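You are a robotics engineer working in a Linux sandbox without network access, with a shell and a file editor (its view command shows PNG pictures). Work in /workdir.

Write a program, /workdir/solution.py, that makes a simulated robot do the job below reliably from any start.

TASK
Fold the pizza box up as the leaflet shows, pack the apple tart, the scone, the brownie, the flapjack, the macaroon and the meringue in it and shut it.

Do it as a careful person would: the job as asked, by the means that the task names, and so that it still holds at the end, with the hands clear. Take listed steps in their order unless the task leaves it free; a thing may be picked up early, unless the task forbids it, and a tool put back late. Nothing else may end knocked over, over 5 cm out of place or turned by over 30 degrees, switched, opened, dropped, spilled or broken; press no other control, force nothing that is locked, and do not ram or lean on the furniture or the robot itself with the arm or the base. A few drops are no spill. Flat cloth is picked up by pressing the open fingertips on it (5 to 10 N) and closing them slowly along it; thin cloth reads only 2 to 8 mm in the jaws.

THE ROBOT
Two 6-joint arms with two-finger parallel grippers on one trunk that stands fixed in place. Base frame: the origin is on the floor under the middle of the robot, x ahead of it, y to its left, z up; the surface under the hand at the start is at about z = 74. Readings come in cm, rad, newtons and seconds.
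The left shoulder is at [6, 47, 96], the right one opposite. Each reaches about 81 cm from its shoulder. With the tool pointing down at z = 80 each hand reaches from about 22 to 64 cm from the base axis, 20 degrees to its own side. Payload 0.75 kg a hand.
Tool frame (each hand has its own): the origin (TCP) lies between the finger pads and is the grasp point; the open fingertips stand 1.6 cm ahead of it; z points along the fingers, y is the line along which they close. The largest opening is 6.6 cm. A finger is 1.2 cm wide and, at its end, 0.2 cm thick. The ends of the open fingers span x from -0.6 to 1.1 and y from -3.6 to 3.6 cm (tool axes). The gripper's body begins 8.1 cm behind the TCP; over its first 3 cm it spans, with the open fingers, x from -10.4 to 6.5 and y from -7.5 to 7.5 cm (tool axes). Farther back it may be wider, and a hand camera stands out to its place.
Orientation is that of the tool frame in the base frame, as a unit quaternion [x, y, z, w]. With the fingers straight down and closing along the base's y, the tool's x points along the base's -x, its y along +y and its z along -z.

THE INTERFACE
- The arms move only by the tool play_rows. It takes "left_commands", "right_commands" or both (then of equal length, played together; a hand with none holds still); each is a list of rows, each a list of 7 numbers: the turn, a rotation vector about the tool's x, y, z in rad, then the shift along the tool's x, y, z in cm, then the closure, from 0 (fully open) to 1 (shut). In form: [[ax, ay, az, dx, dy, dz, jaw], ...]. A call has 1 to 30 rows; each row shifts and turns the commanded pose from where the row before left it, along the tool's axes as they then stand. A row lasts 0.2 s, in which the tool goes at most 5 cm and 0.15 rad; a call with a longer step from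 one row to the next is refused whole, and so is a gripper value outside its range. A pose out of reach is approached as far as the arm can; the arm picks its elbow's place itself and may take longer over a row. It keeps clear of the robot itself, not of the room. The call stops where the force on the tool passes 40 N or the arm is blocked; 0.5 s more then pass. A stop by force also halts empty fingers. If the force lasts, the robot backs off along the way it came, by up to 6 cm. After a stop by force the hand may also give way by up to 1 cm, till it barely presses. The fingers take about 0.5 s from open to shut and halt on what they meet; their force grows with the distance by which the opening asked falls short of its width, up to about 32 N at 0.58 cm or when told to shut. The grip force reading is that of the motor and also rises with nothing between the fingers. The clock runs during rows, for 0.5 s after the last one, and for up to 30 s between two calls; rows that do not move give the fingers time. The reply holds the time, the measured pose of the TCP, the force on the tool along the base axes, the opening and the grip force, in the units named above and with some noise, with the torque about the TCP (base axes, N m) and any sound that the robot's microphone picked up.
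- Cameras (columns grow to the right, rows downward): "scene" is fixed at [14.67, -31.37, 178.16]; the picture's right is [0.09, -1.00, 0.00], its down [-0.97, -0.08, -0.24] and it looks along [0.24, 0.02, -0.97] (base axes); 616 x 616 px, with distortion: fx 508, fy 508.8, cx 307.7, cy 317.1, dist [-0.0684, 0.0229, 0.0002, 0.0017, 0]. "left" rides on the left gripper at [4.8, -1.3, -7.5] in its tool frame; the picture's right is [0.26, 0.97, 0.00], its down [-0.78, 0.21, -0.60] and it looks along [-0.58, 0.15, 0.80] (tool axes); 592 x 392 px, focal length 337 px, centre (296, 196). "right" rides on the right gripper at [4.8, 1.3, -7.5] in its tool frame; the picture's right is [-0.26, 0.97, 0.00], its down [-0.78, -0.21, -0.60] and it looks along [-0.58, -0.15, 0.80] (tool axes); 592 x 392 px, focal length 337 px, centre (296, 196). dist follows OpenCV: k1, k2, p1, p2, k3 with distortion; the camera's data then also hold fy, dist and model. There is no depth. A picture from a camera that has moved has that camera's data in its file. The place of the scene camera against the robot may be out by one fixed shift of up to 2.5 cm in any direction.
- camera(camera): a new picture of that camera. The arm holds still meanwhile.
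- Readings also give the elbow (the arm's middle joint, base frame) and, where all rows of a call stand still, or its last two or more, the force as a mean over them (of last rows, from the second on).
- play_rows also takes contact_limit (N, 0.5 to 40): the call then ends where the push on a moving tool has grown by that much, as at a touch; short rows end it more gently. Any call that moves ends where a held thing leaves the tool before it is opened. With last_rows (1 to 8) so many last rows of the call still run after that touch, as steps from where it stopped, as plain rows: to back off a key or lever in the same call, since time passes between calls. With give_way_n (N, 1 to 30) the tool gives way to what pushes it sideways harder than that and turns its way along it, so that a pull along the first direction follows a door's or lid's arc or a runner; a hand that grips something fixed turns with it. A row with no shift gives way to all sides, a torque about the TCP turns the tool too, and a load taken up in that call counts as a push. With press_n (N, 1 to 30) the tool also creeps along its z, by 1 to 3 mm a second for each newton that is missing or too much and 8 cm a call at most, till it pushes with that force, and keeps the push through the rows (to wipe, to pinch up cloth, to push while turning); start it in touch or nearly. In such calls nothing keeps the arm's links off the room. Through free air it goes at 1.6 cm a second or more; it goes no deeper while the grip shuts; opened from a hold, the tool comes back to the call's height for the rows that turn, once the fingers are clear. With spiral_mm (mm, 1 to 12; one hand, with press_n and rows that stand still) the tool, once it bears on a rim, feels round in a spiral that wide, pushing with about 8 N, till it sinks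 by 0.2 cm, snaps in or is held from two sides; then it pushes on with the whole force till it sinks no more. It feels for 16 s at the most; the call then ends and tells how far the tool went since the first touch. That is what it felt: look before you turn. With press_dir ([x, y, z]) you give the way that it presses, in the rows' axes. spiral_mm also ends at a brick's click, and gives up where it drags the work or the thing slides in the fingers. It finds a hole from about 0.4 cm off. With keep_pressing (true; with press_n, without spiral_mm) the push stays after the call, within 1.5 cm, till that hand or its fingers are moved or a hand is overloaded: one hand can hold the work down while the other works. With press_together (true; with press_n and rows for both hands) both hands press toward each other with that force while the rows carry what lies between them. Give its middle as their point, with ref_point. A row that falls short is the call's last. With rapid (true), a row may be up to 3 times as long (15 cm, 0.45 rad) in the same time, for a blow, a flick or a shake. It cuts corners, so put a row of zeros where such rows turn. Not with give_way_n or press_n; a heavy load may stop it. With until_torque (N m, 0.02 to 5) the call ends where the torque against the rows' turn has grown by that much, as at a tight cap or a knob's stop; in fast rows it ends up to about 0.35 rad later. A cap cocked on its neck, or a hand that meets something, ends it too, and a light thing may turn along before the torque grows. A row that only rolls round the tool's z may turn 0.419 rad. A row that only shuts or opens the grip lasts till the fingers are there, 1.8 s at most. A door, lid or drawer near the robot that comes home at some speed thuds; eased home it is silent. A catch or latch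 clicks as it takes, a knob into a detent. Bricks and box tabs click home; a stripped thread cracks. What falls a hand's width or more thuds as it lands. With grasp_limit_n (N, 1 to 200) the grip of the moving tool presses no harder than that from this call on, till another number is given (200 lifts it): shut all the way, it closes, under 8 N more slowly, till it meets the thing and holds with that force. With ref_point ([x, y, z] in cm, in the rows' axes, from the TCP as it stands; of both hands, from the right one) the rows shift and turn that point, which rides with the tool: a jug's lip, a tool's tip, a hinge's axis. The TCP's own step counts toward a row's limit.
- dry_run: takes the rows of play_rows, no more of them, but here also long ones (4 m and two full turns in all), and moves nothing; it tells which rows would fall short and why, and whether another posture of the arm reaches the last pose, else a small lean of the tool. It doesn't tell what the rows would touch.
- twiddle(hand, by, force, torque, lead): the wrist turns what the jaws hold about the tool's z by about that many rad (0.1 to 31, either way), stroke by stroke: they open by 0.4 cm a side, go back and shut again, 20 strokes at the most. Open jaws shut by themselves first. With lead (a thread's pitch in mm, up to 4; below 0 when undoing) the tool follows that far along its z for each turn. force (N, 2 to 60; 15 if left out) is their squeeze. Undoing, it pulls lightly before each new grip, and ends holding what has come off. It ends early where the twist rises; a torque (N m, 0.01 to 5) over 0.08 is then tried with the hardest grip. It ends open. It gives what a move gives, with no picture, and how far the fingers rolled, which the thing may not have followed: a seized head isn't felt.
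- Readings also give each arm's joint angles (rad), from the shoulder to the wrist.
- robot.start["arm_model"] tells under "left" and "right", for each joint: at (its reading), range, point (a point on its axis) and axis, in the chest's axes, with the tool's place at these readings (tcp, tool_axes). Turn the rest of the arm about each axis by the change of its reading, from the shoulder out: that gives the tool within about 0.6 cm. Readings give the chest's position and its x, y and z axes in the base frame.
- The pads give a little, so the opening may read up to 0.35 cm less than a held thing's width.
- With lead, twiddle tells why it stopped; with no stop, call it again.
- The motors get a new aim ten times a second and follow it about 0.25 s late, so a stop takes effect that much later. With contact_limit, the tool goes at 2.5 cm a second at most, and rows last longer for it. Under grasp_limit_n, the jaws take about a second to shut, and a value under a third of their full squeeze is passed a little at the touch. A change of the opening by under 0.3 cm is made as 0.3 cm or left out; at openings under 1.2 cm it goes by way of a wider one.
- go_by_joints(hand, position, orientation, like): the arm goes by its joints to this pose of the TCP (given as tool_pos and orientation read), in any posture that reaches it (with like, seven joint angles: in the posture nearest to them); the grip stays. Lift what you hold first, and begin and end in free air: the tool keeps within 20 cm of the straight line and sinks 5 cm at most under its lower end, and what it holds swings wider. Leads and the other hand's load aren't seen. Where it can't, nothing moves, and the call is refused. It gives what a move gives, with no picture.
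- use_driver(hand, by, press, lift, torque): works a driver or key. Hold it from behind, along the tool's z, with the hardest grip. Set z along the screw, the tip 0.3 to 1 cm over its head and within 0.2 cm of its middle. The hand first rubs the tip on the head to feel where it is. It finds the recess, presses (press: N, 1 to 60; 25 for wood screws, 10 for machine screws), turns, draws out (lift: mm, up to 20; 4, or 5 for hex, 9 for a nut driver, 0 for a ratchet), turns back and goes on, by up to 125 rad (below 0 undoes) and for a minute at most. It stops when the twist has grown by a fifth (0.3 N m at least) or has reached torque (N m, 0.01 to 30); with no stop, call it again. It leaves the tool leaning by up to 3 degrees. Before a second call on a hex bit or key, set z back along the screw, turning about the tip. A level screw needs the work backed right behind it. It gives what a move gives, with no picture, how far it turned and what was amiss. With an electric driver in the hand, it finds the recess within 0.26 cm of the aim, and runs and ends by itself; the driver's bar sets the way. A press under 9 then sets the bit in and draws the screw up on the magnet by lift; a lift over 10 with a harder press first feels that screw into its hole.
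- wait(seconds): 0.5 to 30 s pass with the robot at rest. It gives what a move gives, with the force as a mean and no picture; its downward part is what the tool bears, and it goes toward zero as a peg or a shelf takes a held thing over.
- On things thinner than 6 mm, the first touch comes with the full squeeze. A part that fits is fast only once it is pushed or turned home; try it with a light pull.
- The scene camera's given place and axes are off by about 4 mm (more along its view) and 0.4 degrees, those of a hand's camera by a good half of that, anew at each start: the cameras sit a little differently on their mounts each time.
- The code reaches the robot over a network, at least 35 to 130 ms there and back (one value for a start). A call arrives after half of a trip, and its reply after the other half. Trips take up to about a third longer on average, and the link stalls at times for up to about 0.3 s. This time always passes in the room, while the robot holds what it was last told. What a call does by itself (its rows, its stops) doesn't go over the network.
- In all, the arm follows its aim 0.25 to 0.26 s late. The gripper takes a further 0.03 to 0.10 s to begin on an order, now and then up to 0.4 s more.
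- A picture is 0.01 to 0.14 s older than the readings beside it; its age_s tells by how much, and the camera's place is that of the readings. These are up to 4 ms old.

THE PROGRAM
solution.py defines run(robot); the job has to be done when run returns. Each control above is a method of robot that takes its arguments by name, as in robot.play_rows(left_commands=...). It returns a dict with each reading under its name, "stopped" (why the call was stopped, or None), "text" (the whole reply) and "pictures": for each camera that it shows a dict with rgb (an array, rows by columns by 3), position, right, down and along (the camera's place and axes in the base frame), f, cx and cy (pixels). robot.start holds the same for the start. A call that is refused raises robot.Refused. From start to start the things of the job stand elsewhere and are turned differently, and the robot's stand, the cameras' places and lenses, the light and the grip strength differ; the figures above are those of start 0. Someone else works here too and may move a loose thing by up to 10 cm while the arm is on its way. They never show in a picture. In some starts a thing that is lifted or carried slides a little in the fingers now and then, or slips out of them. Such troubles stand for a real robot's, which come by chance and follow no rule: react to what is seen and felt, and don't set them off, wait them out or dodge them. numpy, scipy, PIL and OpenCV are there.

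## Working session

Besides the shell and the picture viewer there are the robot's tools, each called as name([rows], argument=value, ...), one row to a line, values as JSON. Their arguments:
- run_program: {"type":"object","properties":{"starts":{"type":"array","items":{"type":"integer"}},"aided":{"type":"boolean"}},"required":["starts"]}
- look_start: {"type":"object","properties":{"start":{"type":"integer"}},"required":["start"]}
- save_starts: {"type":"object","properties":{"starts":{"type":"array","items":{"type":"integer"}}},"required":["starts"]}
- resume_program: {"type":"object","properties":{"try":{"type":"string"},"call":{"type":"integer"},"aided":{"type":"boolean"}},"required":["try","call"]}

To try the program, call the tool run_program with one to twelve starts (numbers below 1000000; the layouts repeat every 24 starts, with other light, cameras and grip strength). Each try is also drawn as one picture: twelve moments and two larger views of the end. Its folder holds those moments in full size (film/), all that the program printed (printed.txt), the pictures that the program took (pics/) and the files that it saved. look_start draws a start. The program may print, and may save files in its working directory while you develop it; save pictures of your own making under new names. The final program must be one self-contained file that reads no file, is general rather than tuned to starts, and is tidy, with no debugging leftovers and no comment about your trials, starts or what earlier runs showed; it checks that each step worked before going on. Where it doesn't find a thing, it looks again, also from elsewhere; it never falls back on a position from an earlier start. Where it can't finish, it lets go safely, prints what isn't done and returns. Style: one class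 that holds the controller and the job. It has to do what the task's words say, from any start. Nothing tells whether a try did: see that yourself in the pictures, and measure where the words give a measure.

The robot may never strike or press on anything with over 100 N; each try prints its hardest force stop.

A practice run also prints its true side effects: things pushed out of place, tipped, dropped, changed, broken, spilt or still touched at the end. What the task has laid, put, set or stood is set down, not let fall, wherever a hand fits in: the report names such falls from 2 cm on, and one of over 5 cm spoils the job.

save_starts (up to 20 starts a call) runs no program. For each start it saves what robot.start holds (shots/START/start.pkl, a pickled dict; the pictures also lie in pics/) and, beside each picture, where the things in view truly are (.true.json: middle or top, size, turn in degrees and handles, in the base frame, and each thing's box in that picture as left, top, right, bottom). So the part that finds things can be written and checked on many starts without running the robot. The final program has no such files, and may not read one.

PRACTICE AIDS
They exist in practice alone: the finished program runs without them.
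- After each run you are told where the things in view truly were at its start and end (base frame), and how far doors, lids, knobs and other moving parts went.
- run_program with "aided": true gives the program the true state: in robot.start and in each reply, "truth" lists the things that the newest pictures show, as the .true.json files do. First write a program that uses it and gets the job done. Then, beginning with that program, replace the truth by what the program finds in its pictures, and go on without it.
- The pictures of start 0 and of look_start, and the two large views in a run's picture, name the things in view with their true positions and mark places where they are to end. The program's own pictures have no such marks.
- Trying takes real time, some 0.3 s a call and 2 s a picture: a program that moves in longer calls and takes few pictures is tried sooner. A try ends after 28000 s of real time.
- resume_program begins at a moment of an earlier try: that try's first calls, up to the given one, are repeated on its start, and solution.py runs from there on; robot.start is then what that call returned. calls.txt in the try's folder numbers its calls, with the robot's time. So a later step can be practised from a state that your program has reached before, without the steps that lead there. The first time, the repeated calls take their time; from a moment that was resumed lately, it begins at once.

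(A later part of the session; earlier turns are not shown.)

```bash
cd /workdir; cat src/d_fold.py
```

```text
    # ---------------------------------------------------------------- moves that fold card

    def crease(self, name):
        """A point of a panel's crease on the table, the way out along the flat panel, and the panel's width."""
        (x, y), out, width = PANELS[name].crease, PANELS[name].out, PANELS[name].width
        self.origin = vec(x, y, 0)
        return self.at(x, y), turn(UP, self.yaw + out) @ X, width

    def stance(self, hinge, out, least, most, leans=(0, 8, -8, 16, -16, 24, -24)):
        """The hand's axes across a crease that keep the joints off their limits while it rolls from least to most.

        Also tells which finger is the outer one, how far the tip's corner hangs down and how far the roll can go."""
        axis, best = np.cross(out, UP), None
        for lean, outer in itertools.product(leans, (1, -1)):
            axes = np.column_stack([np.cross(UP, outer * out), outer * out, -UP]) @ turn(Y, lean)
            q, worst, reached = None, 0.25, least
            for roll in np.linspace(least, most, 16):
                rolled = turn(axis, roll) @ axes
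                q = self.posture(hinge + 2 * rolled[:, 1] * outer - 0.5 * rolled[:, 2], rolled, near=q)
                if joint_margin(q) < 0.1:
                    break
                worst, reached = min(worst, joint_margin(q), abs(q[4]) - 0.08), roll
            score = reached / 50 + worst - abs(lean) * 1e-3
            if best is None or score > best[0]:
                best = score, axes, outer, max(0.6 * axes[2, 0], -1.1 * axes[2, 0]), reached
        return best[1:]

    def finger_aim(self, tip, axes, finger, opening, push=0.0, closing=None):
        """The waypoint that puts one fingertip (or with 0 their middle) at tip."""
        return aim(tip - axes @ vec(0, finger * opening / 2, TIP), axes, opening if closing is None else closing, push)

    def persist(self, *waypoints, hand="right", **options):
        """A loaded move that goes on where it is cut short only because the card has shifted in the jaws."""
        for _ in range(4):
            if self.move(*waypoints, hand=hand, loaded=True, **options):
                return True
            if "left the tool" not in (self.reading["stopped"] or ""):
                break
            place, axes = self.pose(hand)
            gaps = [np.linalg.norm(w[0] - place) + 5 * np.linalg.norm(rotvec(axes.T @ w[1])) for w in waypoints]
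            waypoints = waypoints[int(np.argmin(gaps)):]
        return False

    def pivot(self, out, finger, push, roll=0.0, opening=None, closing=None, slide=0.0, gain=0.7, rate=2.5, **options):
        """Rolls the hand and changes its opening about a fingertip that presses with the given push.

        With closing the jaws are told to close without the hand making up for it."""
        bias, now, tip = self.feel(), self.opening(), self.fingertip(finger)
        _, axes, felt = self.goal["right"]
        to = now if opening is None else opening
        count, way = math.ceil(max(abs(roll) / rate, abs(to - now) / 0.4, 1)), []
        for part in np.arange(1, count + 1) / count:
            goal = self.finger_aim(tip + out * slide * part, turn(np.cross(out, UP), roll * part) @ axes, finger,
                                   now + (to - now) * part, felt + (push - felt) * gain * min(1, 2 * part))
            way.append(aim(*goal[:2], closing if opening is None else goal[2], goal[3]))
        return self.move(*way, way[-1], way[-1], loaded=True, bias=bias, swing=8, **options)

    def overloaded(self):
        return "force" in (self.reading["stopped"] or "")

    def bearing(self, out):
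        """Where the table's push on the fingertips acts: from -0.5 at the inner tip to 0.5 at the outer one."""
        force, moment = self.force(), np.array(self.reading["right_moment"])
        return (100 * moment @ np.cross(out, UP) - TIP * force @ out) / max(force[2], 5.0) / self.opening()

    def held_angle(self, hinge, out, width, outer):
        """The angle at which the outer finger holds a panel: by its edge or, once it leans past the finger, by its face."""
        tip, across = self.fingertip(outer) - hinge - UP * CARD / 2, outer * self.pose()[1][:, 1]
        if tip @ across < 0:
            return math.degrees(math.atan2(tip[2], tip @ out)) - 1.5
        return math.degrees(math.atan2(across[2], across @ out) + math.acos(min((tip @ across + 0.33) / width, 1)))

    def prise(self, name, angle, to=100, width=None):
        """Raises a flat or low panel: one fingertip pins the card behind the crease, the other lifts the panel's edge."""
        hinge, out, own_width = self.crease(name)
        axes, outer, heel, most = self.stance(hinge, out, -8, 48)
        width = width or own_width
        reach = width * cosd(angle)
        wide, axes = min(OPEN, reach + 1.9), turn(np.cross(out, UP), -7) @ axes

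        def grasp(rolled):
            stage = 2 * angle + 1.25 * rolled
            down, squeeze = np.interp(stage, (16, 40, 70), (28, 21, 16)), np.interp(stage, (14, 24, 36, 56), (19, 15, 10, 6))
            return -down * UP - min(0.42 * down, 0.65 * squeeze * cosd(rolled)) * out, float(squeeze)

        tip = hinge + out * (reach + min(0.8, (OPEN - reach) / 2))
        above = self.finger_aim(tip + UP * (heel + 0.8), axes, outer, wide)
        self.travel(above[0] + UP * (1 + width * sind(angle)), axes, opening=wide, floor=self.headroom())
        self.settle(*above[:2])
        self.shift(-0.7 * UP, step=0.5)
        (push, pinch), rolled = grasp(0), -2
        self.pivot(out, outer, -8 * UP, gain=1)
        light = push * (0.35, 0.35, 0.85)
        self.pivot(out, outer, light, gain=0.85, roll=1.5)
        for _ in range(14):
            self.tell(f'level {math.degrees(math.asin(outer*self.pose()[1][2,1])):.1f} b {self.bearing(out):.2f}')
            level = self.bearing(out) < 0.25 and self.force()[2] > 8
            if level or self.overloaded() or abs((self.fingertip(outer) - tip) @ out) > 1.5:
                break
            self.pivot(out, outer, light, roll=0.7 + angle / 50)
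        for force, limit in ((light, 7), (push, pinch)):
            if level and not self.overloaded():
                self.pivot(out, -outer, force, closing=min(reach - 0.3, self.opening() - 0.8), grasp_limit_n=limit)
        self.tell(f'pinch b {self.bearing(out):.2f}')
        hinge = hinge + out * ((self.fingertip(outer) - hinge) @ out - reach + 0.12)
        while level and rolled < most - 1 and not self.overloaded() and (self.reading["right_gripper_force"] > 2.5 or angle > 15):
            missing = to - self.held_angle(hinge, out, width, outer)
            if missing < 2.5:
                break
            roll = min(np.interp(rolled + angle, (0, 8, 25), (1.5, 3, 6)), most - rolled, max(missing / 1.5, 2))
            rolled += roll
            push, pinch = grasp(rolled)
            self.pivot(out, -outer, push, roll=roll, closing=self.opening() - np.clip(0.07 * missing, 0.35, 0.8), grasp_limit_n=pinch)
            self.tell(f'rolled {rolled:.0f} held {self.held_angle(hinge, out, width, outer):.0f}')
        self.pivot(out, -outer, -8 * UP, closing=min(OPEN, self.opening() + 0.8))
        self.pivot(out, -outer, -8 * UP, roll=min(0, 6 - rolled), opening=OPEN, rate=7, grasp_limit_n=200)
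        self.shift(0.4 * out + UP * (2.5 + width * sind(angle + 20)), step=1.5)
        self.tell('off')

    def pin(self, hinge, out, inset, stance, over):
        """Comes down astride a crease and presses the inner fingertip on the card that far behind it."""
        axes, outer, heel, _ = stance
        tip = hinge - inset * out + UP * (CARD + heel)
        above = self.finger_aim(tip + UP * (over + 0.8), axes, -outer, OPEN)
        self.travel(above[0] + UP, axes, opening=OPEN, floor=self.headroom())
        self.settle(*above[:2])
        self.move(self.finger_aim(tip + 0.4 * UP, axes, -outer, OPEN), self.finger_aim(tip, axes, -outer, OPEN, 5), step=0.8)
        self.pivot(out, -outer, -18 * UP - 3 * out, gain=0.9)

    def fold_over(self, name, angle, to, lean=45, width=None, rise=0.0):
        """Folds a half-raised panel by closing the jaws on it, with one fingertip pinning the card behind its crease.

        rise is how high over that crease the panel's own begins."""
        hinge, out, own_width = self.crease(name)
        stance = _, outer, _, lean = self.stance(hinge, out, -3, lean)
        width = width or own_width
        inset = min(OPEN - 0.75 - max(width * cosd(angle), 0) - rise / 2, width + 0.3 - 1.5 * rise)

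        def gap(fold, roll):
            if fold < 90 + roll:
                return width * cosd(fold - roll) + CARD / 2 * sind(fold - roll) + (rise - CARD / 2) * sind(roll) + inset * cosd(roll)
            return (inset * sind(fold) + CARD / 2 * (1 + cosd(fold)) - rise * cosd(fold)) / sind(fold - roll)

        def farthest(fold):
            return min(fold, lean + math.degrees(math.acos(max((0.3 - inset * cosd(lean)) / width, -1))))

        roomy = inset > 0.7 * width
        to = farthest(to if roomy else min(to, 130))
        self.pin(hinge, out, inset, stance, rise + width * sind(angle))
        self.tell(f'down inset {inset:.1f} to {to:.0f} lean {lean:.0f}')
        push, upright = -22 * UP - 2 * out, min(to, 90 + lean)
        for third in (1, 2, 3):
            self.pivot(out, -outer, push, roll=lean / 3, rate=5, grasp_limit_n=20,
                       opening=min(OPEN, gap(angle + (upright - angle) * third / 3, lean * third / 3)))
        if to > upright:
            self.pivot(out, -outer, push, opening=gap(to, lean))
        for _ in range(2 * roomy):
            inset, held = (hinge - self.fingertip(-outer)) @ out, self.held_angle(hinge + rise * UP, out, width, outer)
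            self.tell(f'fold {to:.0f} held {held:.0f}')
            if gap(held, lean) - gap(farthest(to), lean) > 0.12 and not self.overloaded():
                self.pivot(out, -outer, push, opening=self.opening() + gap(farthest(to), lean) - gap(held, lean))
        self.pause(1.5)
        self.tell('folded')
        self.pivot(out, -outer, push / 2, roll=-lean / 2, opening=min(OPEN, inset + 2.2), rate=7, grasp_limit_n=200)
        self.pivot(out, -outer, push / 3, roll=-lean / 2, opening=OPEN, rate=7)
        self.shift(UP * (width + 1.5), step=1.5)
        self.tell('off')

    def slide_box(self, name, x, y, yaw):
        """Takes a standing side by its faces and slides the box to a place, turning it only once it is well on its way."""
        hinge, out, width = self.crease(name)
        along, wide = (1.0, 3.2) if self.packed else (4.0, 4.2)
        hinge, lean = hinge + turn(UP, self.yaw) @ Y * along, self.angles[name] - 90
        rolled = turn(np.cross(out, UP), lean)
        axes = rolled @ self.stance(hinge, out, lean, 0)[0]
        above, astride = (self.finger_aim(hinge + rolled @ UP * radius, axes, 0, wide) for radius in (width + 1, width - 2.1))
        self.travel(*above[:2], opening=wide, floor=self.headroom())
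        if self.move(astride, step=1.5, contact_limit=20):
            self.tell('astride')
            self.grip(0, grasp_limit_n=200)
        self.tell('gripped')
        place, change, goal, way = astride[0], wrap(yaw - self.yaw), vec(x, y, TABLE), []
        for shifted, turned in ((0.3, 0), (0.6, 0.15), (0.85, 0.45), (1, 0.75), (1, 1)):
            spun = turn(UP, change * turned)
            way.append(aim(self.centre + (goal - self.centre) * shifted + spun @ (place - self.centre), spun @ axes, 0))
        if 0.1 < self.opening() < 0.6:
            self.persist(*way, step=1.0, swing=2.5)
        self.tell('carried')
        now, now_axes = self.pose()
        spun = turn(UP, heading(now_axes[:, 1]) - heading(axes[:, 1]))
        self.centre = vec(*(now + spun @ (self.centre - place))[:2], TABLE)
        self.yaw += heading(spun[:, 0])
        self.move(*[aim(now, now_axes, 2.4)] * 2, aim(now + 5 * UP, now_axes), loaded=True, step=1.5)

    def swing_ear(self, name, to):
        """Takes an ear by its faces and swings it in about its upright crease, pressing the box down so that it stays.

        Where its lower edge could catch, on the back wall's edge or in a tab's slot, its end is raised instead."""
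        side, end = (1 if "right" in name else -1), (1 if "back" in name else -1)
        self.origin = vec(9.65 * side, 9.82 * end, 0)
        box, lean, angle = turn(UP, self.yaw), min(self.angles[PANELS[name].parent], 90), self.angles[name]
        up = box @ vec(side * cosd(lean), 0, sind(lean))
        hinge, along = self.at(*PANELS[name].crease, CARD / 2), box @ Y * end

        def holding(fold, opening, finger, height=2.9, force=0.0, raised=0.0):
            reach = turn(up, fold * side * end) @ along
            axes = turn(np.cross(reach, up), raised) @ np.column_stack([finger * reach, np.cross(-up, finger * reach), -up])
            return self.finger_aim(hinge + axes @ vec(4.2 * finger - 0.25, 0, -height), axes, 0, opening, force)

        def margin(finger):
            middle = self.posture(*holding((angle + to) / 2, 0, finger)[:2])
            return min(joint_margin(self.posture(*holding(fold, 0, finger)[:2], near=middle)) for fold in folds)

        def pressed(fold):
            return float(np.interp(fold if end > 0 else abs(fold - 92), (15, 34), (0, 1)))

        folds, rest, sunk = np.linspace(angle, to, 24), 0.65 * (to - 21), 0.0
        finger = max((1, -1), key=margin)
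        self.travel(*holding(angle, 3, finger, 6)[:2], opening=3, floor=self.headroom())
        self.move(holding(angle, 3, finger), step=1.5)
        self.tell('astride')
        self.grip(0, grasp_limit_n=200)
        self.tell('gripped')
        for chunk in ([angle], *np.array_split(folds[1:], 5), [to] * 8, *np.array_split(np.linspace(to, rest, 11)[1:], 2)):
            self.persist(*(holding(fold, 0, finger, 2.9 - sunk * part, 9 * part, 3 * (1 - part)) for fold in chunk for part in [pressed(fold)]))
            sunk = float(np.clip(sunk + 0.025 * (9 - self.force()[2]) * (pressed(chunk[-1]) == 1), -0.1, 0.6))
            self.tell(f'ear {chunk[-1]:.0f} {sunk:.2f}')
        self.move(*[holding(rest, 2.5, finger)] * 3, holding(rest, 2.5, finger, 6.5), loaded=True, step=1.5)
        self.tell('off')

    def crease_wall_top(self, pinch):
        """Creases the narrow wall top: with the front wall pinned, the outer fingertip drags the standing inner wall up."""
        hinge, out, _ = self.crease("wall top")
        stance = _, outer, _, _ = self.stance(hinge, out, -8, 16)
        slope = self.angles["wall top"] + self.angles["inner wall"]
        inset = min(OPEN - 1.0 - PANELS["inner wall"].width * cosd(slope), 1.8)
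        self.pin(hinge, out, inset, stance, 0.7 + PANELS["inner wall"].width * sind(slope))
        self.tell(f'down inset {inset:.1f}')
        self.pivot(out, -outer, -20 * UP - 4 * out, roll=-1, opening=inset + 2.4, grasp_limit_n=12)
        self.pivot(out, -outer, -20 * UP - 4 * out, roll=-3, opening=inset + 1.0)
        push, first = -29 * (UP + 0.27 * out), None
        for squeeze, most in ((pinch, 13), (pinch + 2, 8)):
            self.pivot(out, -outer, push, gain=0.9)
            self.pivot(out, -outer, push, closing=self.opening() - 0.8, grasp_limit_n=15)
            first, rolled = first or self.opening(), 0
            self.tell('pinched')
            while rolled < most and first - self.opening() < 0.5 and not self.overloaded():
                rolled += 2.2
                self.pivot(out, -outer, push, roll=2.2, closing=self.opening() - 0.8, grasp_limit_n=squeeze)
                self.tell(f'lift {rolled:.0f}')
            if most < 13 or first - self.opening() > 0.5 or self.overloaded() or (hinge - self.fingertip(-outer)) @ out < inset - 0.7:
                break
            for _ in range(2):
                self.pivot(out, -outer, -22 * UP - 2 * out, roll=-rolled / 2, opening=inset + 1.5, grasp_limit_n=20)
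            self.pivot(out, -outer, push, opening=inset + 1.0)
        self.pivot(out, -outer, -8 * UP, roll=4 - rolled, opening=4.5, grasp_limit_n=200)
        self.shift(7 * UP, step=1.5)
        self.tell('off')

    def roll_in(self):
        """Drags the front wall upright by the foot of the inner wall, rolls that down over the ears and pushes its tabs home.

        The box slides along under the hand: only the friction that the fingertip's push gives it holds the wall up.
        The hand leans along the wall, so that its body can bear on the wall top while the jaws hold the tabs over their slots."""
        hinge, out, _ = self.crease("front wall")
        axes, outer, heel, _ = self.stance(hinge - 3 * out, out, -27, 8, leans=(31,))
        hinge, clicks = hinge + 6.5 * unit(axes[:, 0] * (1, 1, 0)), self.clicks

        def leading(inward, height, opening=4.8, roll=27, push=0.0):
            return self.finger_aim(hinge - inward * out + UP * (height + heel), turn(np.cross(out, UP), -roll) @ axes, -outer, opening, push)

        folded, shift = panel_frames(self.angles)["inner wall"]
        _, inward, height = folded @ vec(0, -19.1, 0) + shift - vec(*PANELS["front wall"].crease, 0)
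        above, lower = leading(inward - 1.2, height + 2.0), float(np.clip(6.6 - height, 0, 0.5))
        self.travel(above[0] + UP, above[1], opening=4.8, floor=self.headroom())
        self.settle(*above[:2])
        self.move(leading(inward, height - 0.2), step=0.5, grasp_limit_n=25)
        self.tell('on')
        for inward, height, opening, roll, push in ROLL_IN:
            for _ in range(4):
                self.persist(leading(inward, height - lower * np.interp(height, (4.7, 6), (0, 1)), opening, roll, push), step=0.4)
                self.tell(f'lever {inward} {height}')
                jammed = self.overloaded() or self.force()[2] > 6 + push
                if not jammed:
                    break
                self.move(aim(self.pose()[0] + 0.35 * UP, self.pose()[1]), loaded=True)     # a dragged ear springs back
                self.tell('relieve')
            if jammed and self.fingertip(-outer)[2] > TABLE + heel + height + 1.1:
                break
        else:
            for _ in range(3):
                self.grip(0, grasp_limit_n=25)
                self.tell('pinch')
                self.pivot(out, 0, -2 * UP, roll=-8, closing=0)         # lifts the tabs where they drag on the base
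                self.tell('rocked')
                if self.opening() < 1.05:
                    break
                self.pivot(out, 0, -2 * UP, roll=8, closing=0, grasp_limit_n=4)
            for force, roll in ((10, 7), (18, 0), (25, 0), (30, 0), (30, 0), (30, -3), (30, 3)):
                if self.clicks < clicks + 2 and self.fingertip(0)[2] > TABLE + heel + 0.4 and not self.overloaded():
                    self.pivot(out, 0, -force * UP, roll=roll, closing=0, gain=0.9, grasp_limit_n=8)
                    self.tell(f'bear {force}')
        self.centre = self.centre - out * max((hinge - self.fingertip(outer)) @ out, 0)
        self.pivot(out, 0, -5 * UP, closing=OPEN, gain=1, grasp_limit_n=200)
        self.tell('open')
        self.shift(6 * UP)
        self.tell('off')

    def seat_front(self):
        """Presses on the wall top with both fingertips till the tabs are home in their slots."""
        hinge, out, _ = self.crease("front wall")
        axes, _, heel, _ = self.stance(hinge, np.cross(UP, out), -3, 3)
        top = hinge - 0.4 * out + UP * (5.5 + heel) - 0.25 * axes[:, 0]
        above = self.finger_aim(top + UP, axes, 0, OPEN)
        self.travel(*above[:2], opening=OPEN, floor=self.headroom())
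        self.settle(*above[:2])
        self.move(self.finger_aim(top, axes, 0, OPEN, 4), step=0.4)
        for force in (10, 18, 26, 31, 31):
            if not self.overloaded():
                self.pivot(out, 0, -force * UP, gain=0.9)
                self.tell(f'press {force}')
        self.pivot(out, 0, -3 * UP, gain=1)
        self.shift(4 * UP)
        self.tell('off')

    # ---------------------------------------------------------------- the steps of the leaflet

    def look_along(self, name, free=(), standing=False):
        """Looks along a crease, with the hand turned as it works there; at a standing panel a little from inside."""
        hinge, out, _ = self.crease(name)
        facing = heading(-self.stance(hinge, out, -8, 48)[0][:, 0]) - self.yaw
        self.look(*self.on_box(hinge if standing else hinge + 2 * out)[:2], facing, free, slant=turn(np.cross(out, UP), 24 * standing))

    def stand_up(self, name, least, fold, lean=45):
        """Creases a panel so far that it stays at an angle of least or more by itself."""
        self.look_along(name)
        for _ in range(10):
            angle = self.angles[name]
            if angle >= least:
                return
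            if angle < 33:
                self.prise(name, max(angle, 0), to=min(fold, 105))
                self.look_along(name, {name: (0, 72)})
            else:
                self.fold_over(name, angle, fold, lean)
                fold, least = (fold + 3, least - 2) if angle > 0.8 * least else (fold, least)
                self.look_along(name, {name: (24, 99)}, standing=True)
        raise Unfinished(f"the {name} does not stay up")

    def move_box(self, side, x, y, yaw, within=2.0):
        """Slides the box to a place unless it is near it; tells whether it had to."""
        for attempt in range(5):
            if np.linalg.norm(self.centre[:2] - (x, y)) < within and abs(wrap(self.yaw - yaw)) < 2 + within:
                return attempt > 0
            if not attempt:
                self.find_box()
            self.slide_box(side, x, y, yaw)
            self.find_box()
        raise Unfinished("the box could not be slid into reach")

    def fold_sides(self):
        first, second = SIDES if self.centre[0] > 43 else SIDES[::-1]
        self.stand_up(first, 90, 160)
        self.move_box(first, *WORK_PLACE)
        self.stand_up(second, 90, 160)

    def fold_ears(self, end, least, fold):
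        for side in ("right", "left"):
            name = f"{side} {end} ear"
            x, y = PANELS[name].crease
            for attempt in range(5):
                self.move_box("right side", *WORK_PLACE, within=6)
                self.look(x, y, 180, {name: (-54, 102), f"{side} side": (78, 96)})
                self.angles[f"{side} side"] = min(self.angles[f"{side} side"], 91)
                if self.angles[name] > least - 3 * attempt:
                    break
                self.swing_ear(name, fold + 3 * attempt)
            else:
                raise Unfinished(f"the {name} does not stay folded")

    def crease_front(self):
        """Creases the inner wall, the wall top and the front wall in turn."""
        self.look_along("front wall")
        for attempt in range(7):
            if self.angles["inner wall"] > 39 - attempt:
                break
            self.prise("inner wall", max(self.angles["inner wall"], 0), to=88)
            self.look_along("front wall", {"inner wall": (0, 57)})
        else:
            raise Unfinished("the inner wall could not be raised")
        for attempt in range(11):
            wall, slope = self.angles["front wall"], self.angles["wall top"] + self.angles["inner wall"]
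            if wall > 33:
                return
            if wall > 10 or (slope > 84 and attempt):
                self.prise("front wall", max(wall, 0), to=92, width=5.3)
                self.look_along("front wall", {"front wall": (0, 54), "inner wall": (12 if wall > 10 else -15, 60)})
                continue
            if slope > 64 and attempt:
                self.fold_over("wall top", slope, 146 + 6 * attempt, width=4.9, rise=WALL_TOP)
            else:
                self.crease_wall_top(min(18 + attempt, 22))
            self.angles["wall top"] = 48.0
            self.look_along("front wall", {"inner wall": (-39, 60)})
        raise Unfinished("the front wall could not be raised")

    def lock_front(self):
        """Rolls the front wall and the inner wall over the ears and seats the tabs."""
        rolled, sprung = dict.fromkeys(FRONT, 90.0), dict(zip(FRONT, (50.0, 50.0, 44.0)))
        clicks, seated = self.clicks, False
        for _ in range(11):
            if self.angles["front wall"] < 80:
                if self.move_box("right side", *WORK_PLACE, within=7):
                    self.look_along("front wall")
                self.fold_over("front wall", self.angles["front wall"], 97, lean=30, width=5.1)
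                self.angles.update(sprung)
                self.look_along("front wall", {"front wall": (42, 57), "inner wall": (32, 56)})
                clicks, seated = self.clicks, False
                self.roll_in()
            elif self.clicks < clicks + 2 or not seated:
                self.look_along("front wall")
                self.seat_front()
                seated = True
            else:
                self.angles.update({name: 90.0 for name in (*SIDES, "right front ear", "left front ear")})
                return
            self.find_box(guesses=(rolled, sprung))
            if self.angles["front wall"] < 80:
                self.look_along("front wall", {"front wall": (39, 63)})
        raise Unfinished("the front wall is not locked")

    def fold_box(self):
        """Does the leaflet's steps up to those that shut the box."""
        self.fold_sides()
        self.fold_ears("front", 82, 156)
        self.crease_front()
        self.lock_front()
        self.fold_ears("back", 84, 158)
        for name, least, fold, lean in (("right wing", 90, 158, 45), ("left wing", 90, 158, 45), ("flap", 62, 124, 35)):
            self.move_box("right side", *WORK_PLACE, within=6)
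            self.stand_up(name, least, fold, lean)
```

```bash
cd /workdir; cat src/e_pack.py src/f_lid.py src/run.py
```

```text
    # ---------------------------------------------------------------- seeing the pastries

    def tone_map(self, view, near, radius, height, cell):
        """The picture laid flat at a height, as the logarithms of brightness, red / green and green / blue."""
        steps = np.arange(-round(radius / cell), round(radius / cell) + 1) * cell
        ground = near + np.stack([*np.meshgrid(steps, steps, indexing="ij"), np.full((len(steps),) * 2, height)], axis=-1)
        red, green, blue = np.moveaxis(sample(view.colours, view.pixels(ground)), -1, 0)
        tones = np.dstack([(red + green + blue) / 3, red - green, green - blue])
        tones[(ground[..., 0] < 22) | (ground[..., 0] > 71) | ((ground - view.place) @ view.axes[:, 2] < 1)] = math.nan
        return cv2.GaussianBlur(tones, (3, 3), 0.7)

    def table_tone(self, view):
        tones = self.tone_map(view, vec(46, -15, TABLE), 45, 0, 0.5).reshape(-1, 3)
        tones = tones[tones[:, 0] > np.nanpercentile(tones[:, 0], 90) - 0.6]
        warmth = tones[:, 1] + tones[:, 2]
        return np.median(tones[warmth < np.percentile(warmth, 20) + 0.12], axis=0) * (0, 1, 1)

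    def match_pastry(self, view, table, kind, near, radius, cell, yaws):
        """The pastry within radius of a place that fits the picture best, by its outline and its colour."""
        tones, margin = self.tone_map(view, near, radius + 3.6, kind.rim_height, cell), round(3.6 / cell)
        size = len(tones) - 2 * margin
        slopes = np.nan_to_num(np.gradient(tones / np.float32((1.0, 0.4, 0.45)), cell, axis=(0, 1)))
        edges = [np.tanh(np.linalg.norm(slopes[0] * cosd(out) + slopes[1] * sind(out), axis=-1) / 0.6) for out in range(0, 180, 15)]
        edges = [cv2.GaussianBlur(edge - 0.5 * edges[number - 6], (0, 0), 0.1 / cell) for number, edge in enumerate(edges)]

        def mean_at(points):
            return np.mean([layer[x:x + size, y:y + size] for layer, point in points
                            for x, y in [np.round(point[:2] / cell).astype(int) + margin]], axis=0)

        rim, smooth = Pastry(kind._replace(round=True), near).rim(), cv2.blur(np.nan_to_num(tones - table), (3, 3))
        seen = mean_at((smooth, point * part) for point, _ in rim[::2] for part in (0.3, 0.65))
        seen[..., 0] -= mean_at((smooth[..., 0], 3.4 * unit(point)) for point, _ in rim)
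        tint = vec(0, *kind.colour[1:])
        gap, way = seen - kind.colour, unit(tint)
        misfit = (gap[..., 0] / 0.3) ** 2 + (gap @ way / (0.06 + 0.2 * tint @ way)) ** 2 + (gap @ np.cross(X, way) / (0.05 + 0.07 * tint @ way)) ** 2
        found = []
        for yaw in yaws:
            scores = mean_at((edges[round(out / 15) % 12], point) for point, out in Pastry(kind, near, yaw).rim()) / (1 + (misfit / 7) ** 2)
            best = np.unravel_index(scores.argmax(), scores.shape)
            found.append(Pastry(kind, near + vec(*np.subtract(best, size // 2) * cell, 0), yaw, float(scores.max())))
        return max(found, key=lambda pastry: pastry.score)

    def spot_pastry(self, view, name, near, radius):
        """What looks most like the named pastry in a picture, within radius of a place."""
        kind, table = KINDS[name], self.table_tone(view)
        rough = self.match_pastry(view, table, kind, near, radius, 0.2, (0,) if kind.round else range(0, 180, 10))
        best = self.match_pastry(view, table, kind, rough.spot, 0.5, 0.07, (0,) if kind.round else rough.yaw + np.arange(-8, 9, 2))
        return best._replace(score=rough.score)

    def survey(self):
        """Finds the loose pastries: with the scene camera and, where that leaves a doubt, with the right hand's."""
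        def views():
            yield self.find_box()[0]
            for focus in (vec(x, y, TABLE) for y in (0, -18, -40) for x in (54, 36)):
                roll = turn(UP, heading(focus - shoulder("right")))
                tries = (self.view_of(focus, roll @ turn(Y, -lean) @ DOWN, "right", 24) for lean in (-12, 0, 12, 24))
                yield from itertools.islice(filter(None, tries), 1)

        seen, found = [], {}
        for view in views():
            seen += [(name, self.spot_pastry(view, name, vec(46, -22, TABLE), 42)) for name in KINDS]
            found = {}
            for name, pastry in sorted(seen, key=lambda one: -one[1].score):
                if (name not in found and pastry.score > (0.62 if name in self.packed else 0.38)
                        and all(other.distance(pastry.spot) > 0.5 for other in found.values())):
                    found[name] = pastry
            if all(name in self.packed or name in found and found[name].score > 0.55 for name in KINDS):
                break
        self.loose = {name: pastry for name, pastry in found.items() if np.abs(self.on_box(pastry.spot)).max() > 9}
        self.packed = {name: self.on_box(found[name].spot) if name in found else self.packed[name]
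                       for name in {*found, *self.packed} - {*self.loose}}

    def sight_pastries(self, view, hand, count):
        """The pastries' rims in the picture of an arm that has been measured by only so many others."""
        points, pixels, normals = [], [], []
        for name, known in self.loose.items():
            seen = self.spot_pastry(view, name, known.spot, 6 if count < 2 else 2.5)
            rim = np.array([point for point, _ in known.rim()]) + known.kind.rim_height * UP
            if seen.score > 0.58:
                middle = view.pixels(seen.spot + rim.mean(0))
                points += [self.on_box(known.spot + point) for point in rim]
                pixels += list(view.pixels(seen.spot + rim))
                normals += [unit(pixel - middle) / 3 for pixel in view.pixels(seen.spot + rim)]
        return Fit((), {}, float(len(points) > 24), *map(np.array, (points, pixels, normals)))

    # ---------------------------------------------------------------- packing

    def grasp_axes(self, jaw, tilt):
        """The hand's axes with the jaws closing along the heading jaw and the fingers tilted about that line."""
        return turn(UP, jaw - 90) @ turn(Y, -tilt) @ DOWN

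    def grasp_place(self, spot, axes):
        """The TCP's place for a pastry that stands at spot, with the fingertips' lowest corner just over its foot."""
        height = max(0.6 * axes[2, 0], -1.1 * axes[2, 0]) - TIP * axes[2, 2] + 0.4
        return vec(*(spot - axes[:, 2] * (1.0 - height) / axes[2, 2] - 0.25 * axes[:, 0])[:2], spot[2] + height)

    def reachable(self, place, axes, hand):
        """Whether the arm gets there, and 7 cm higher, without being stretched out or near a joint's stop."""
        postures = [self.posture(place + UP * up, axes, hand) for up in (0, 7)]
        return all(joint_margin(q) > 0.1 and q[2] > 0.42 and q[4] > 0.25 for q in postures)

    def best_grasp(self, name, hands, tilts):
        """The cheapest way to take a loose pastry with room for the fingers, or None."""
        pastry, found = self.loose[name], []
        ways = ([(jaw, pastry.kind.width) for jaw in range(-180, 180, 15)] if pastry.kind.round else
                [(pastry.yaw + quarter, pastry.kind.width if quarter % 180 else pastry.kind.length) for quarter in (0, 90, 180, 270)])
        for hand, (jaw, width) in itertools.product(hands, ways):
            for tilt in tilts:
                axes = self.grasp_axes(jaw, tilt)
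                if self.reachable(self.grasp_place(pastry.spot, axes), axes, hand):
                    fingers = [pastry.spot + axes @ vec(0, side * min(OPEN, width + 2) / 2, -back) for side in (-1, 1) for back in (0, 3)]
                    room = min([self.loose[other].distance(finger) for other in self.loose if other != name for finger in fingers] + [2.0])
                    askew = abs(wrap(jaw - 90 - heading(pastry.spot - shoulder(hand))))
                    found.append(Grasp(tilt + 20 * (2 - room) ** 2 + askew / 15 + 12 * (width > 5) + 4 * (hand == "left"), hand, jaw, tilt, width))
                    break
        return min(found, default=None)

    def holds(self, grasp):
        return abs(self.opening(grasp.hand) - grasp.width + 0.2) < 0.9

    def pick(self, name, grasp):
        """Takes a pastry gently, after a close look at it; tells whether it is in the jaws."""
        hand, pastry, wide = grasp.hand, self.loose[name], min(OPEN, grasp.width + 2.1)
        axes = self.grasp_axes(grasp.jaw, grasp.tilt)
        self.park("left" if hand == "right" else "right")
        self.travel(self.grasp_place(pastry.spot, axes) + axes @ vec(2.2, 0, -7), axes, hand, opening=OPEN, floor=9)
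        self.pause(0.5)
        seen = self.spot_pastry(self.view(hand), name, pastry.spot, 2.4)
        self.tell(f'close look {name} {seen.score:.2f} {seen.spot - pastry.spot}', hand)
        if seen.score < 0.38 or np.linalg.norm(seen.spot - pastry.spot) > 2:
            return False
        axes = turn(UP, 0 if pastry.kind.round else np.clip(wrap(seen.yaw - pastry.yaw, 90), -12, 12)) @ axes
        trust = np.interp(grasp.tilt, (20, 40), (0.65, 0.4)) if np.linalg.norm(seen.spot - pastry.spot) < 1.4 else 1
        place = self.grasp_place(pastry.spot + trust * (seen.spot - pastry.spot), axes)
        self.settle(place + 3 * UP, axes, hand, opening=wide)
        for above in (0.6, 0):
            self.move(aim(place + above * UP, axes), hand=hand, step=1.0)
        self.tell('astride', hand)
        self.grip(0, hand, grasp_limit_n=3)
        self.tell('gripped', hand)
        return self.holds(grasp)

    def carry(self, grasp, spot, jaw):
        """Carries the held pastry low over the table and sets it down at a spot; tells whether it got there."""
        hand, (start, start_axes) = grasp.hand, self.pose(grasp.hand)
        axes = self.grasp_axes(jaw, grasp.tilt)
        place = self.grasp_place(spot, axes)
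        place[2] = start[2] + spot[2] - TABLE
        stages = [(place, 3.2)]
        if spot[2] > TABLE:
            stages = [(self.centre + 19 * unit((start - self.centre) * (1, 1, 0)) + (start[2] - TABLE) * UP, 3.2), (place, 6.2)]
        for to, clear in stages:
            for _ in range(3):
                if not self.holds(grasp) or self.travel(to + clear * UP, axes, hand, floor=to[2] + clear - TABLE):
                    break
        self.tell('over', hand)
        there = self.holds(grasp) and np.linalg.norm((self.pose(hand)[0] - place)[:2]) < 1.5
        if there:
            self.move(aim(place + UP, axes), hand=hand, step=1.5)
            self.move(aim(place, axes), hand=hand, step=0.4)
            self.tell('down', hand)
            there = self.holds(grasp)
            self.grip(self.opening(hand) + 1.1, hand)
            self.shift(6.2 * UP, hand, step=1.5)
        return there

    def free_place(self, places, taken, wanted):
        """The first of the places that is as far as wanted from all taken ones, else the farthest."""
        return max(places, key=lambda place: min([wanted] + [math.dist(place[:2], other[:2]) for other in taken]))

    def fetch(self, name):
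        """Puts a pastry in the box or, if it lies too far off for that, nearer to it; tells whether all went as meant."""
        near = self.best_grasp(name, ["right"], range(0, 16, 3))
        grasp = near if near and near.cost < 45 else self.best_grasp(name, HANDS, range(15, 46, 3))
        if grasp is None:
            raise Unfinished(f"the {name} is out of reach")
        if not self.pick(name, grasp):
            return False
        pastry = self.loose.pop(name)
        if grasp.hand == "right" and grasp.tilt <= 15:
            cell = self.free_place([*CELLS, *itertools.product(range(-6, 7), range(-5, 6))], self.packed.values(), 5.3)
            done = self.carry(grasp, self.at(*cell, CARD), self.yaw - 90)
            self.packed.update({name: vec(*cell, 0)} if done else {})
            return done

        def facing(spot):
            return heading(spot - shoulder(grasp.hand)) + 90

        spots = [spot for spot in (vec(x, y, TABLE) for x in (36, 31, 40, 44, 48) for y in (-2, -6, 2))
                 for axes in [self.grasp_axes(facing(spot), grasp.tilt)] if self.reachable(self.grasp_place(spot, axes), axes, grasp.hand)]
        spot = self.free_place(spots or [pastry.spot], [other.spot for other in self.loose.values()], 9)
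        jaw = facing(spot)
        self.loose[name] = pastry._replace(spot=spot, yaw=pastry.yaw + jaw - grasp.jaw)
        return self.carry(grasp, spot, jaw)

    def put_down(self, hand):
        """Lowers what a hand may still hold to the table, opens the jaws and lifts the hand."""
        place, axes = self.pose(hand)
        if self.closure[hand] == 1 and self.opening(hand) > 2:
            self.move(aim(vec(*place[:2], self.grasp_place(vec(0, 0, TABLE + CARD), axes)[2]), axes), hand=hand, step=0.8, contact_limit=12)
        self.grip(min(OPEN, self.opening(hand) + 1.5), hand)
        self.shift(max(TABLE + 9 - self.pose(hand)[0][2], 0) * UP, hand, step=1.5)

    def pack(self):
        """Packs the pastries, those nearest to the right arm first."""
        self.survey()
        self.calibrate("left", 6, [self.on_box(pastry.spot)[:2] for pastry in self.loose.values()] or [(0, 0)], self.sight_pastries)
        for _ in range(24):
            name = min(self.loose, key=lambda name: np.linalg.norm(self.loose[name].spot - shoulder("right")), default=None)
            if name is None or not self.fetch(name):
                for hand in HANDS:
                    self.put_down(hand)
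                self.survey()
                if not self.loose:
                    break
        missing = [name for name in KINDS if name not in self.packed]
        if missing:
            raise Unfinished("not packed: " + ", ".join(missing))

    # ---------------------------------------------------------------- shutting the box

    def on_lid(self, wall, slope, along, inward=0.0, x=0.0):
        """The point that far along the lid and inward from it, with the back wall and the lid at these angles to the table."""
        return self.at(*(vec(x, 10.16, CARD / 2) + turn(X, wall) @ Y * 5.07 + turn(X, slope) @ vec(0, along, inward)))

    def lid_axes(self, roll):
        """A hand's axes across the lid's creases, with its wrist leaning toward the box's front by roll."""
        return turn(UP, self.yaw) @ turn(X, 180 + roll)

    def hold_box(self):
        """The left hand takes the near side and presses it down."""
        place, axes, *_ = self.finger_aim(self.at(9.65, -4.3, 3.2), self.grasp_axes(self.yaw + 180, 45), 0, 2.3)
        self.travel(place + 4 * UP, axes, "left", opening=2.3, floor=11)
        self.settle(place + 3 * UP, axes, "left")
        self.move(aim(place, axes), hand="left", step=1.0)
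        self.tell('astride', 'left')
        self.grip(0, "left", grasp_limit_n=200)
        self.move(aim(*self.goal["left"][:2], 0, 5), hand="left", loaded=True)
        self.tell('held', 'left')

    def let_box_go(self):
        self.move(aim(*self.goal["left"][:2]), hand="left", loaded=True)
        self.grip(2.2, "left")
        self.shift(UP - 15 * self.pose("left")[1][:, 2], "left", step=1.5)

    def lift_lid(self):
        """Creases the back wall by lifting the lid by its flap, and leaves it half raised."""
        def holding(slope, lag=0.0, opening=0.0, radius=1.8, pull=0.0):
            axes = self.lid_axes(slope + self.angles["flap"] - 90 - lag)
            return self.finger_aim(self.on_lid(0.9 * slope, slope, 19.37, x=-2) - radius * axes[:, 2], axes @ turn(Y, -24), 0, opening,
                                   turn(UP, self.yaw) @ turn(X, slope) @ Y * pull)

        start = self.angles["back wall"] + self.angles["lid"]
        self.travel(*holding(start, 0, 4, 5)[:2], opening=4, floor=self.headroom())
        self.move(holding(start, 0, 4), step=1.5)
        self.tell('astride')
        self.grip(0, grasp_limit_n=200)
        self.tell('gripped')
        for chunk in np.array_split(np.linspace(start, 100, 31)[1:], 3):
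            self.persist(*(holding(slope, np.interp(slope, (0, 20, 70, 100), (0, 8, 12, 24)), pull=np.interp(slope, (10, 30), (0, 1.5)))
                           for slope in chunk))
            self.tell(f'lift {chunk[-1]:.0f}')
        self.pause(2)
        self.persist(*(holding(slope, np.interp(slope, (55, 96), (-15, 20))) for slope in range(96, 44, -3)))
        self.tell('back')
        self.move(*[holding(45, 0, 3)] * 2, holding(45, 0, 3, 7), loaded=True, step=1.5)
        self.tell('off')
        self.angles["back wall"] = max(start, 30.0)

    def lower_lid(self):
        """Pushes the lid over from behind, and keeps it down with its flap just over the front wall."""
        def behind(slope, along=16.5, clear=0.0):
            return self.finger_aim(self.on_lid(min(np.interp(slope, (30, 110), (30, 90)), slope), slope, along, -0.35 - clear),
                                   self.lid_axes(-np.interp(slope, (30, 60, 110, 165), (50, 42, 30, 0))), 0, 0)

        start = min(self.angles["back wall"] + self.angles["lid"] - 6, 140)
        place, axes, *_ = behind(start, 24, 2.5)
        self.travel(place + 8 * UP, axes, opening=0, floor=self.headroom() + 4)
        self.move(behind(start, 24, 2.5), behind(start, clear=2.5), step=1.5, grasp_limit_n=200)
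        self.tell('behind')
        if self.closure["left"] == 1:
            self.move(*map(behind, np.linspace(start, 112, 22)), loaded=True)
            self.tell('push 112')
            self.let_box_go()
            start = 112
        self.move(*map(behind, np.linspace(start, 152, 9)), loaded=True, step=1.0)
        self.tell('push 152')
        self.move(self.over_lid(1.4, 10), loaded=True, step=1.0)
        self.tell('slid')

    def over_lid(self, y, height, push=0.0):
        """The waypoint that puts the right hand's shut fingertips over the box's middle line, leaning back."""
        return self.finger_aim(self.at(0, y, height), self.lid_axes(-35), 0, 0, push)

    def tuck_flap(self):
        """The left hand's fingers bend the flap under the lid and bring both down, while the right hand backs the box.

        The right hand then takes over the lid."""
        def astride(slope, ahead, clear=0.0):
            axes = self.lid_axes(slope - 141)
            return self.finger_aim(self.on_lid(90, slope, 16.7 + ahead, 1.07) - clear * axes[:, 2], axes, 0, 3.9)

        self.travel(*astride(152, 11, 1)[:2], "left", opening=3.9, floor=17)
        self.settle(*astride(152, 4.6, 2.5)[:2], "left")
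        self.move(astride(152, 2.6, 1), astride(158, 2.4), hand="left", step=1.0)
        self.tell('block', 'left')
        self.move(self.over_lid(13.2, 8.2), self.over_lid(11.7, 4), step=2)
        self.settle(*self.over_lid(10.45, 4)[:2])
        self.tell('backstop')
        for slope, ahead in ((158, 1.2), (159, 0.5), (160, 0), (164, 0), (167, 0), (170, 0), (173, 0)):
            self.move(astride(slope, ahead), hand="left", loaded=True, step=0.6)
            self.tell(f'tuck {slope}', 'left')
        self.move(self.over_lid(12, 5), self.over_lid(11, 9), self.over_lid(-0.5, 9.5), step=2)
        self.tell('over')
        self.move(self.over_lid(-0.5, 6.0), loaded=True, step=0.6)
        self.tell('holding')
        self.move(astride(173, 0.2, 2), astride(173, 0.5, 6), hand="left", loaded=True, step=0.6)
        self.tell('withdrawn', 'left')
        self.park("left")

    def press_lid(self):
        self.move(self.over_lid(-0.5, 5.3), self.over_lid(-0.5, 4.9, 8), loaded=True, step=0.5)
        self.pause(2)
        self.tell('pressed')
        self.move(self.over_lid(-0.5, 7), self.over_lid(8, 24), loaded=True, step=1.5)
        self.tell('off')

    def shut_box(self):
        """Folds the back wall up and the lid down, with the wings and the flap inside."""
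        self.move_box("right side", *LID_PLACE, within=1.5)
        self.look(0, 8, 180)
        self.park("right")
        self.calibrate("left", 5, ((0, 0), (8, -6), (0, -8), (8, 6), (-6, -6)), self.sight_box)
        self.park("left")
        for attempt in range(8):
            slope = self.angles["back wall"] + self.angles["lid"]
            if slope > max(180 - 2 * attempt, 170):
                return
            if slope < 100 and self.closure["left"] < 1:
                self.hold_box()
            if slope < 20:
                self.lift_lid()
                self.look(0, 22, 180, {"back wall": (3, 54), "flap": (45, 96)}, height=24, steady=True)
                continue
            if slope < 165:
                self.lower_lid()
                self.tuck_flap()
            else:
                self.travel(*self.over_lid(-0.5, 9)[:2], opening=0, floor=16)
            self.press_lid()
            self.find_box(guesses=[{"back wall": wall, "lid": lid, "flap": 85.0} for wall, lid in LID_SHAPES])
            self.look(0, -3, 180, {"lid": (self.angles["lid"] - 21, self.angles["lid"] + 9)}, height=26, steady=True)
        raise Unfinished("the lid does not stay shut")

    # ---------------------------------------------------------------- the job

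    def run(self):
        steps = {"finding the blank": self.take_bearings, "folding the box": self.fold_box,
                 "packing the pastries": self.pack, "shutting the box": self.shut_box}
        for number, step in enumerate(steps.values()):
            try:
                step()
            except (Unfinished, self.robot.Refused) as trouble:
                print(f"Not done: {', '.join([*steps][number:])}: {trouble}.")
                break
        else:
            print("The box is folded, packed and shut.")
        for hand in HANDS:
            try:
                self.put_down(hand)
                self.park(hand)
            except (Unfinished, self.robot.Refused) as trouble:
                print(f"The {hand} hand is not clear of the work: {trouble}.")


def run(robot):
    PizzaBoxJob(robot).run()
```

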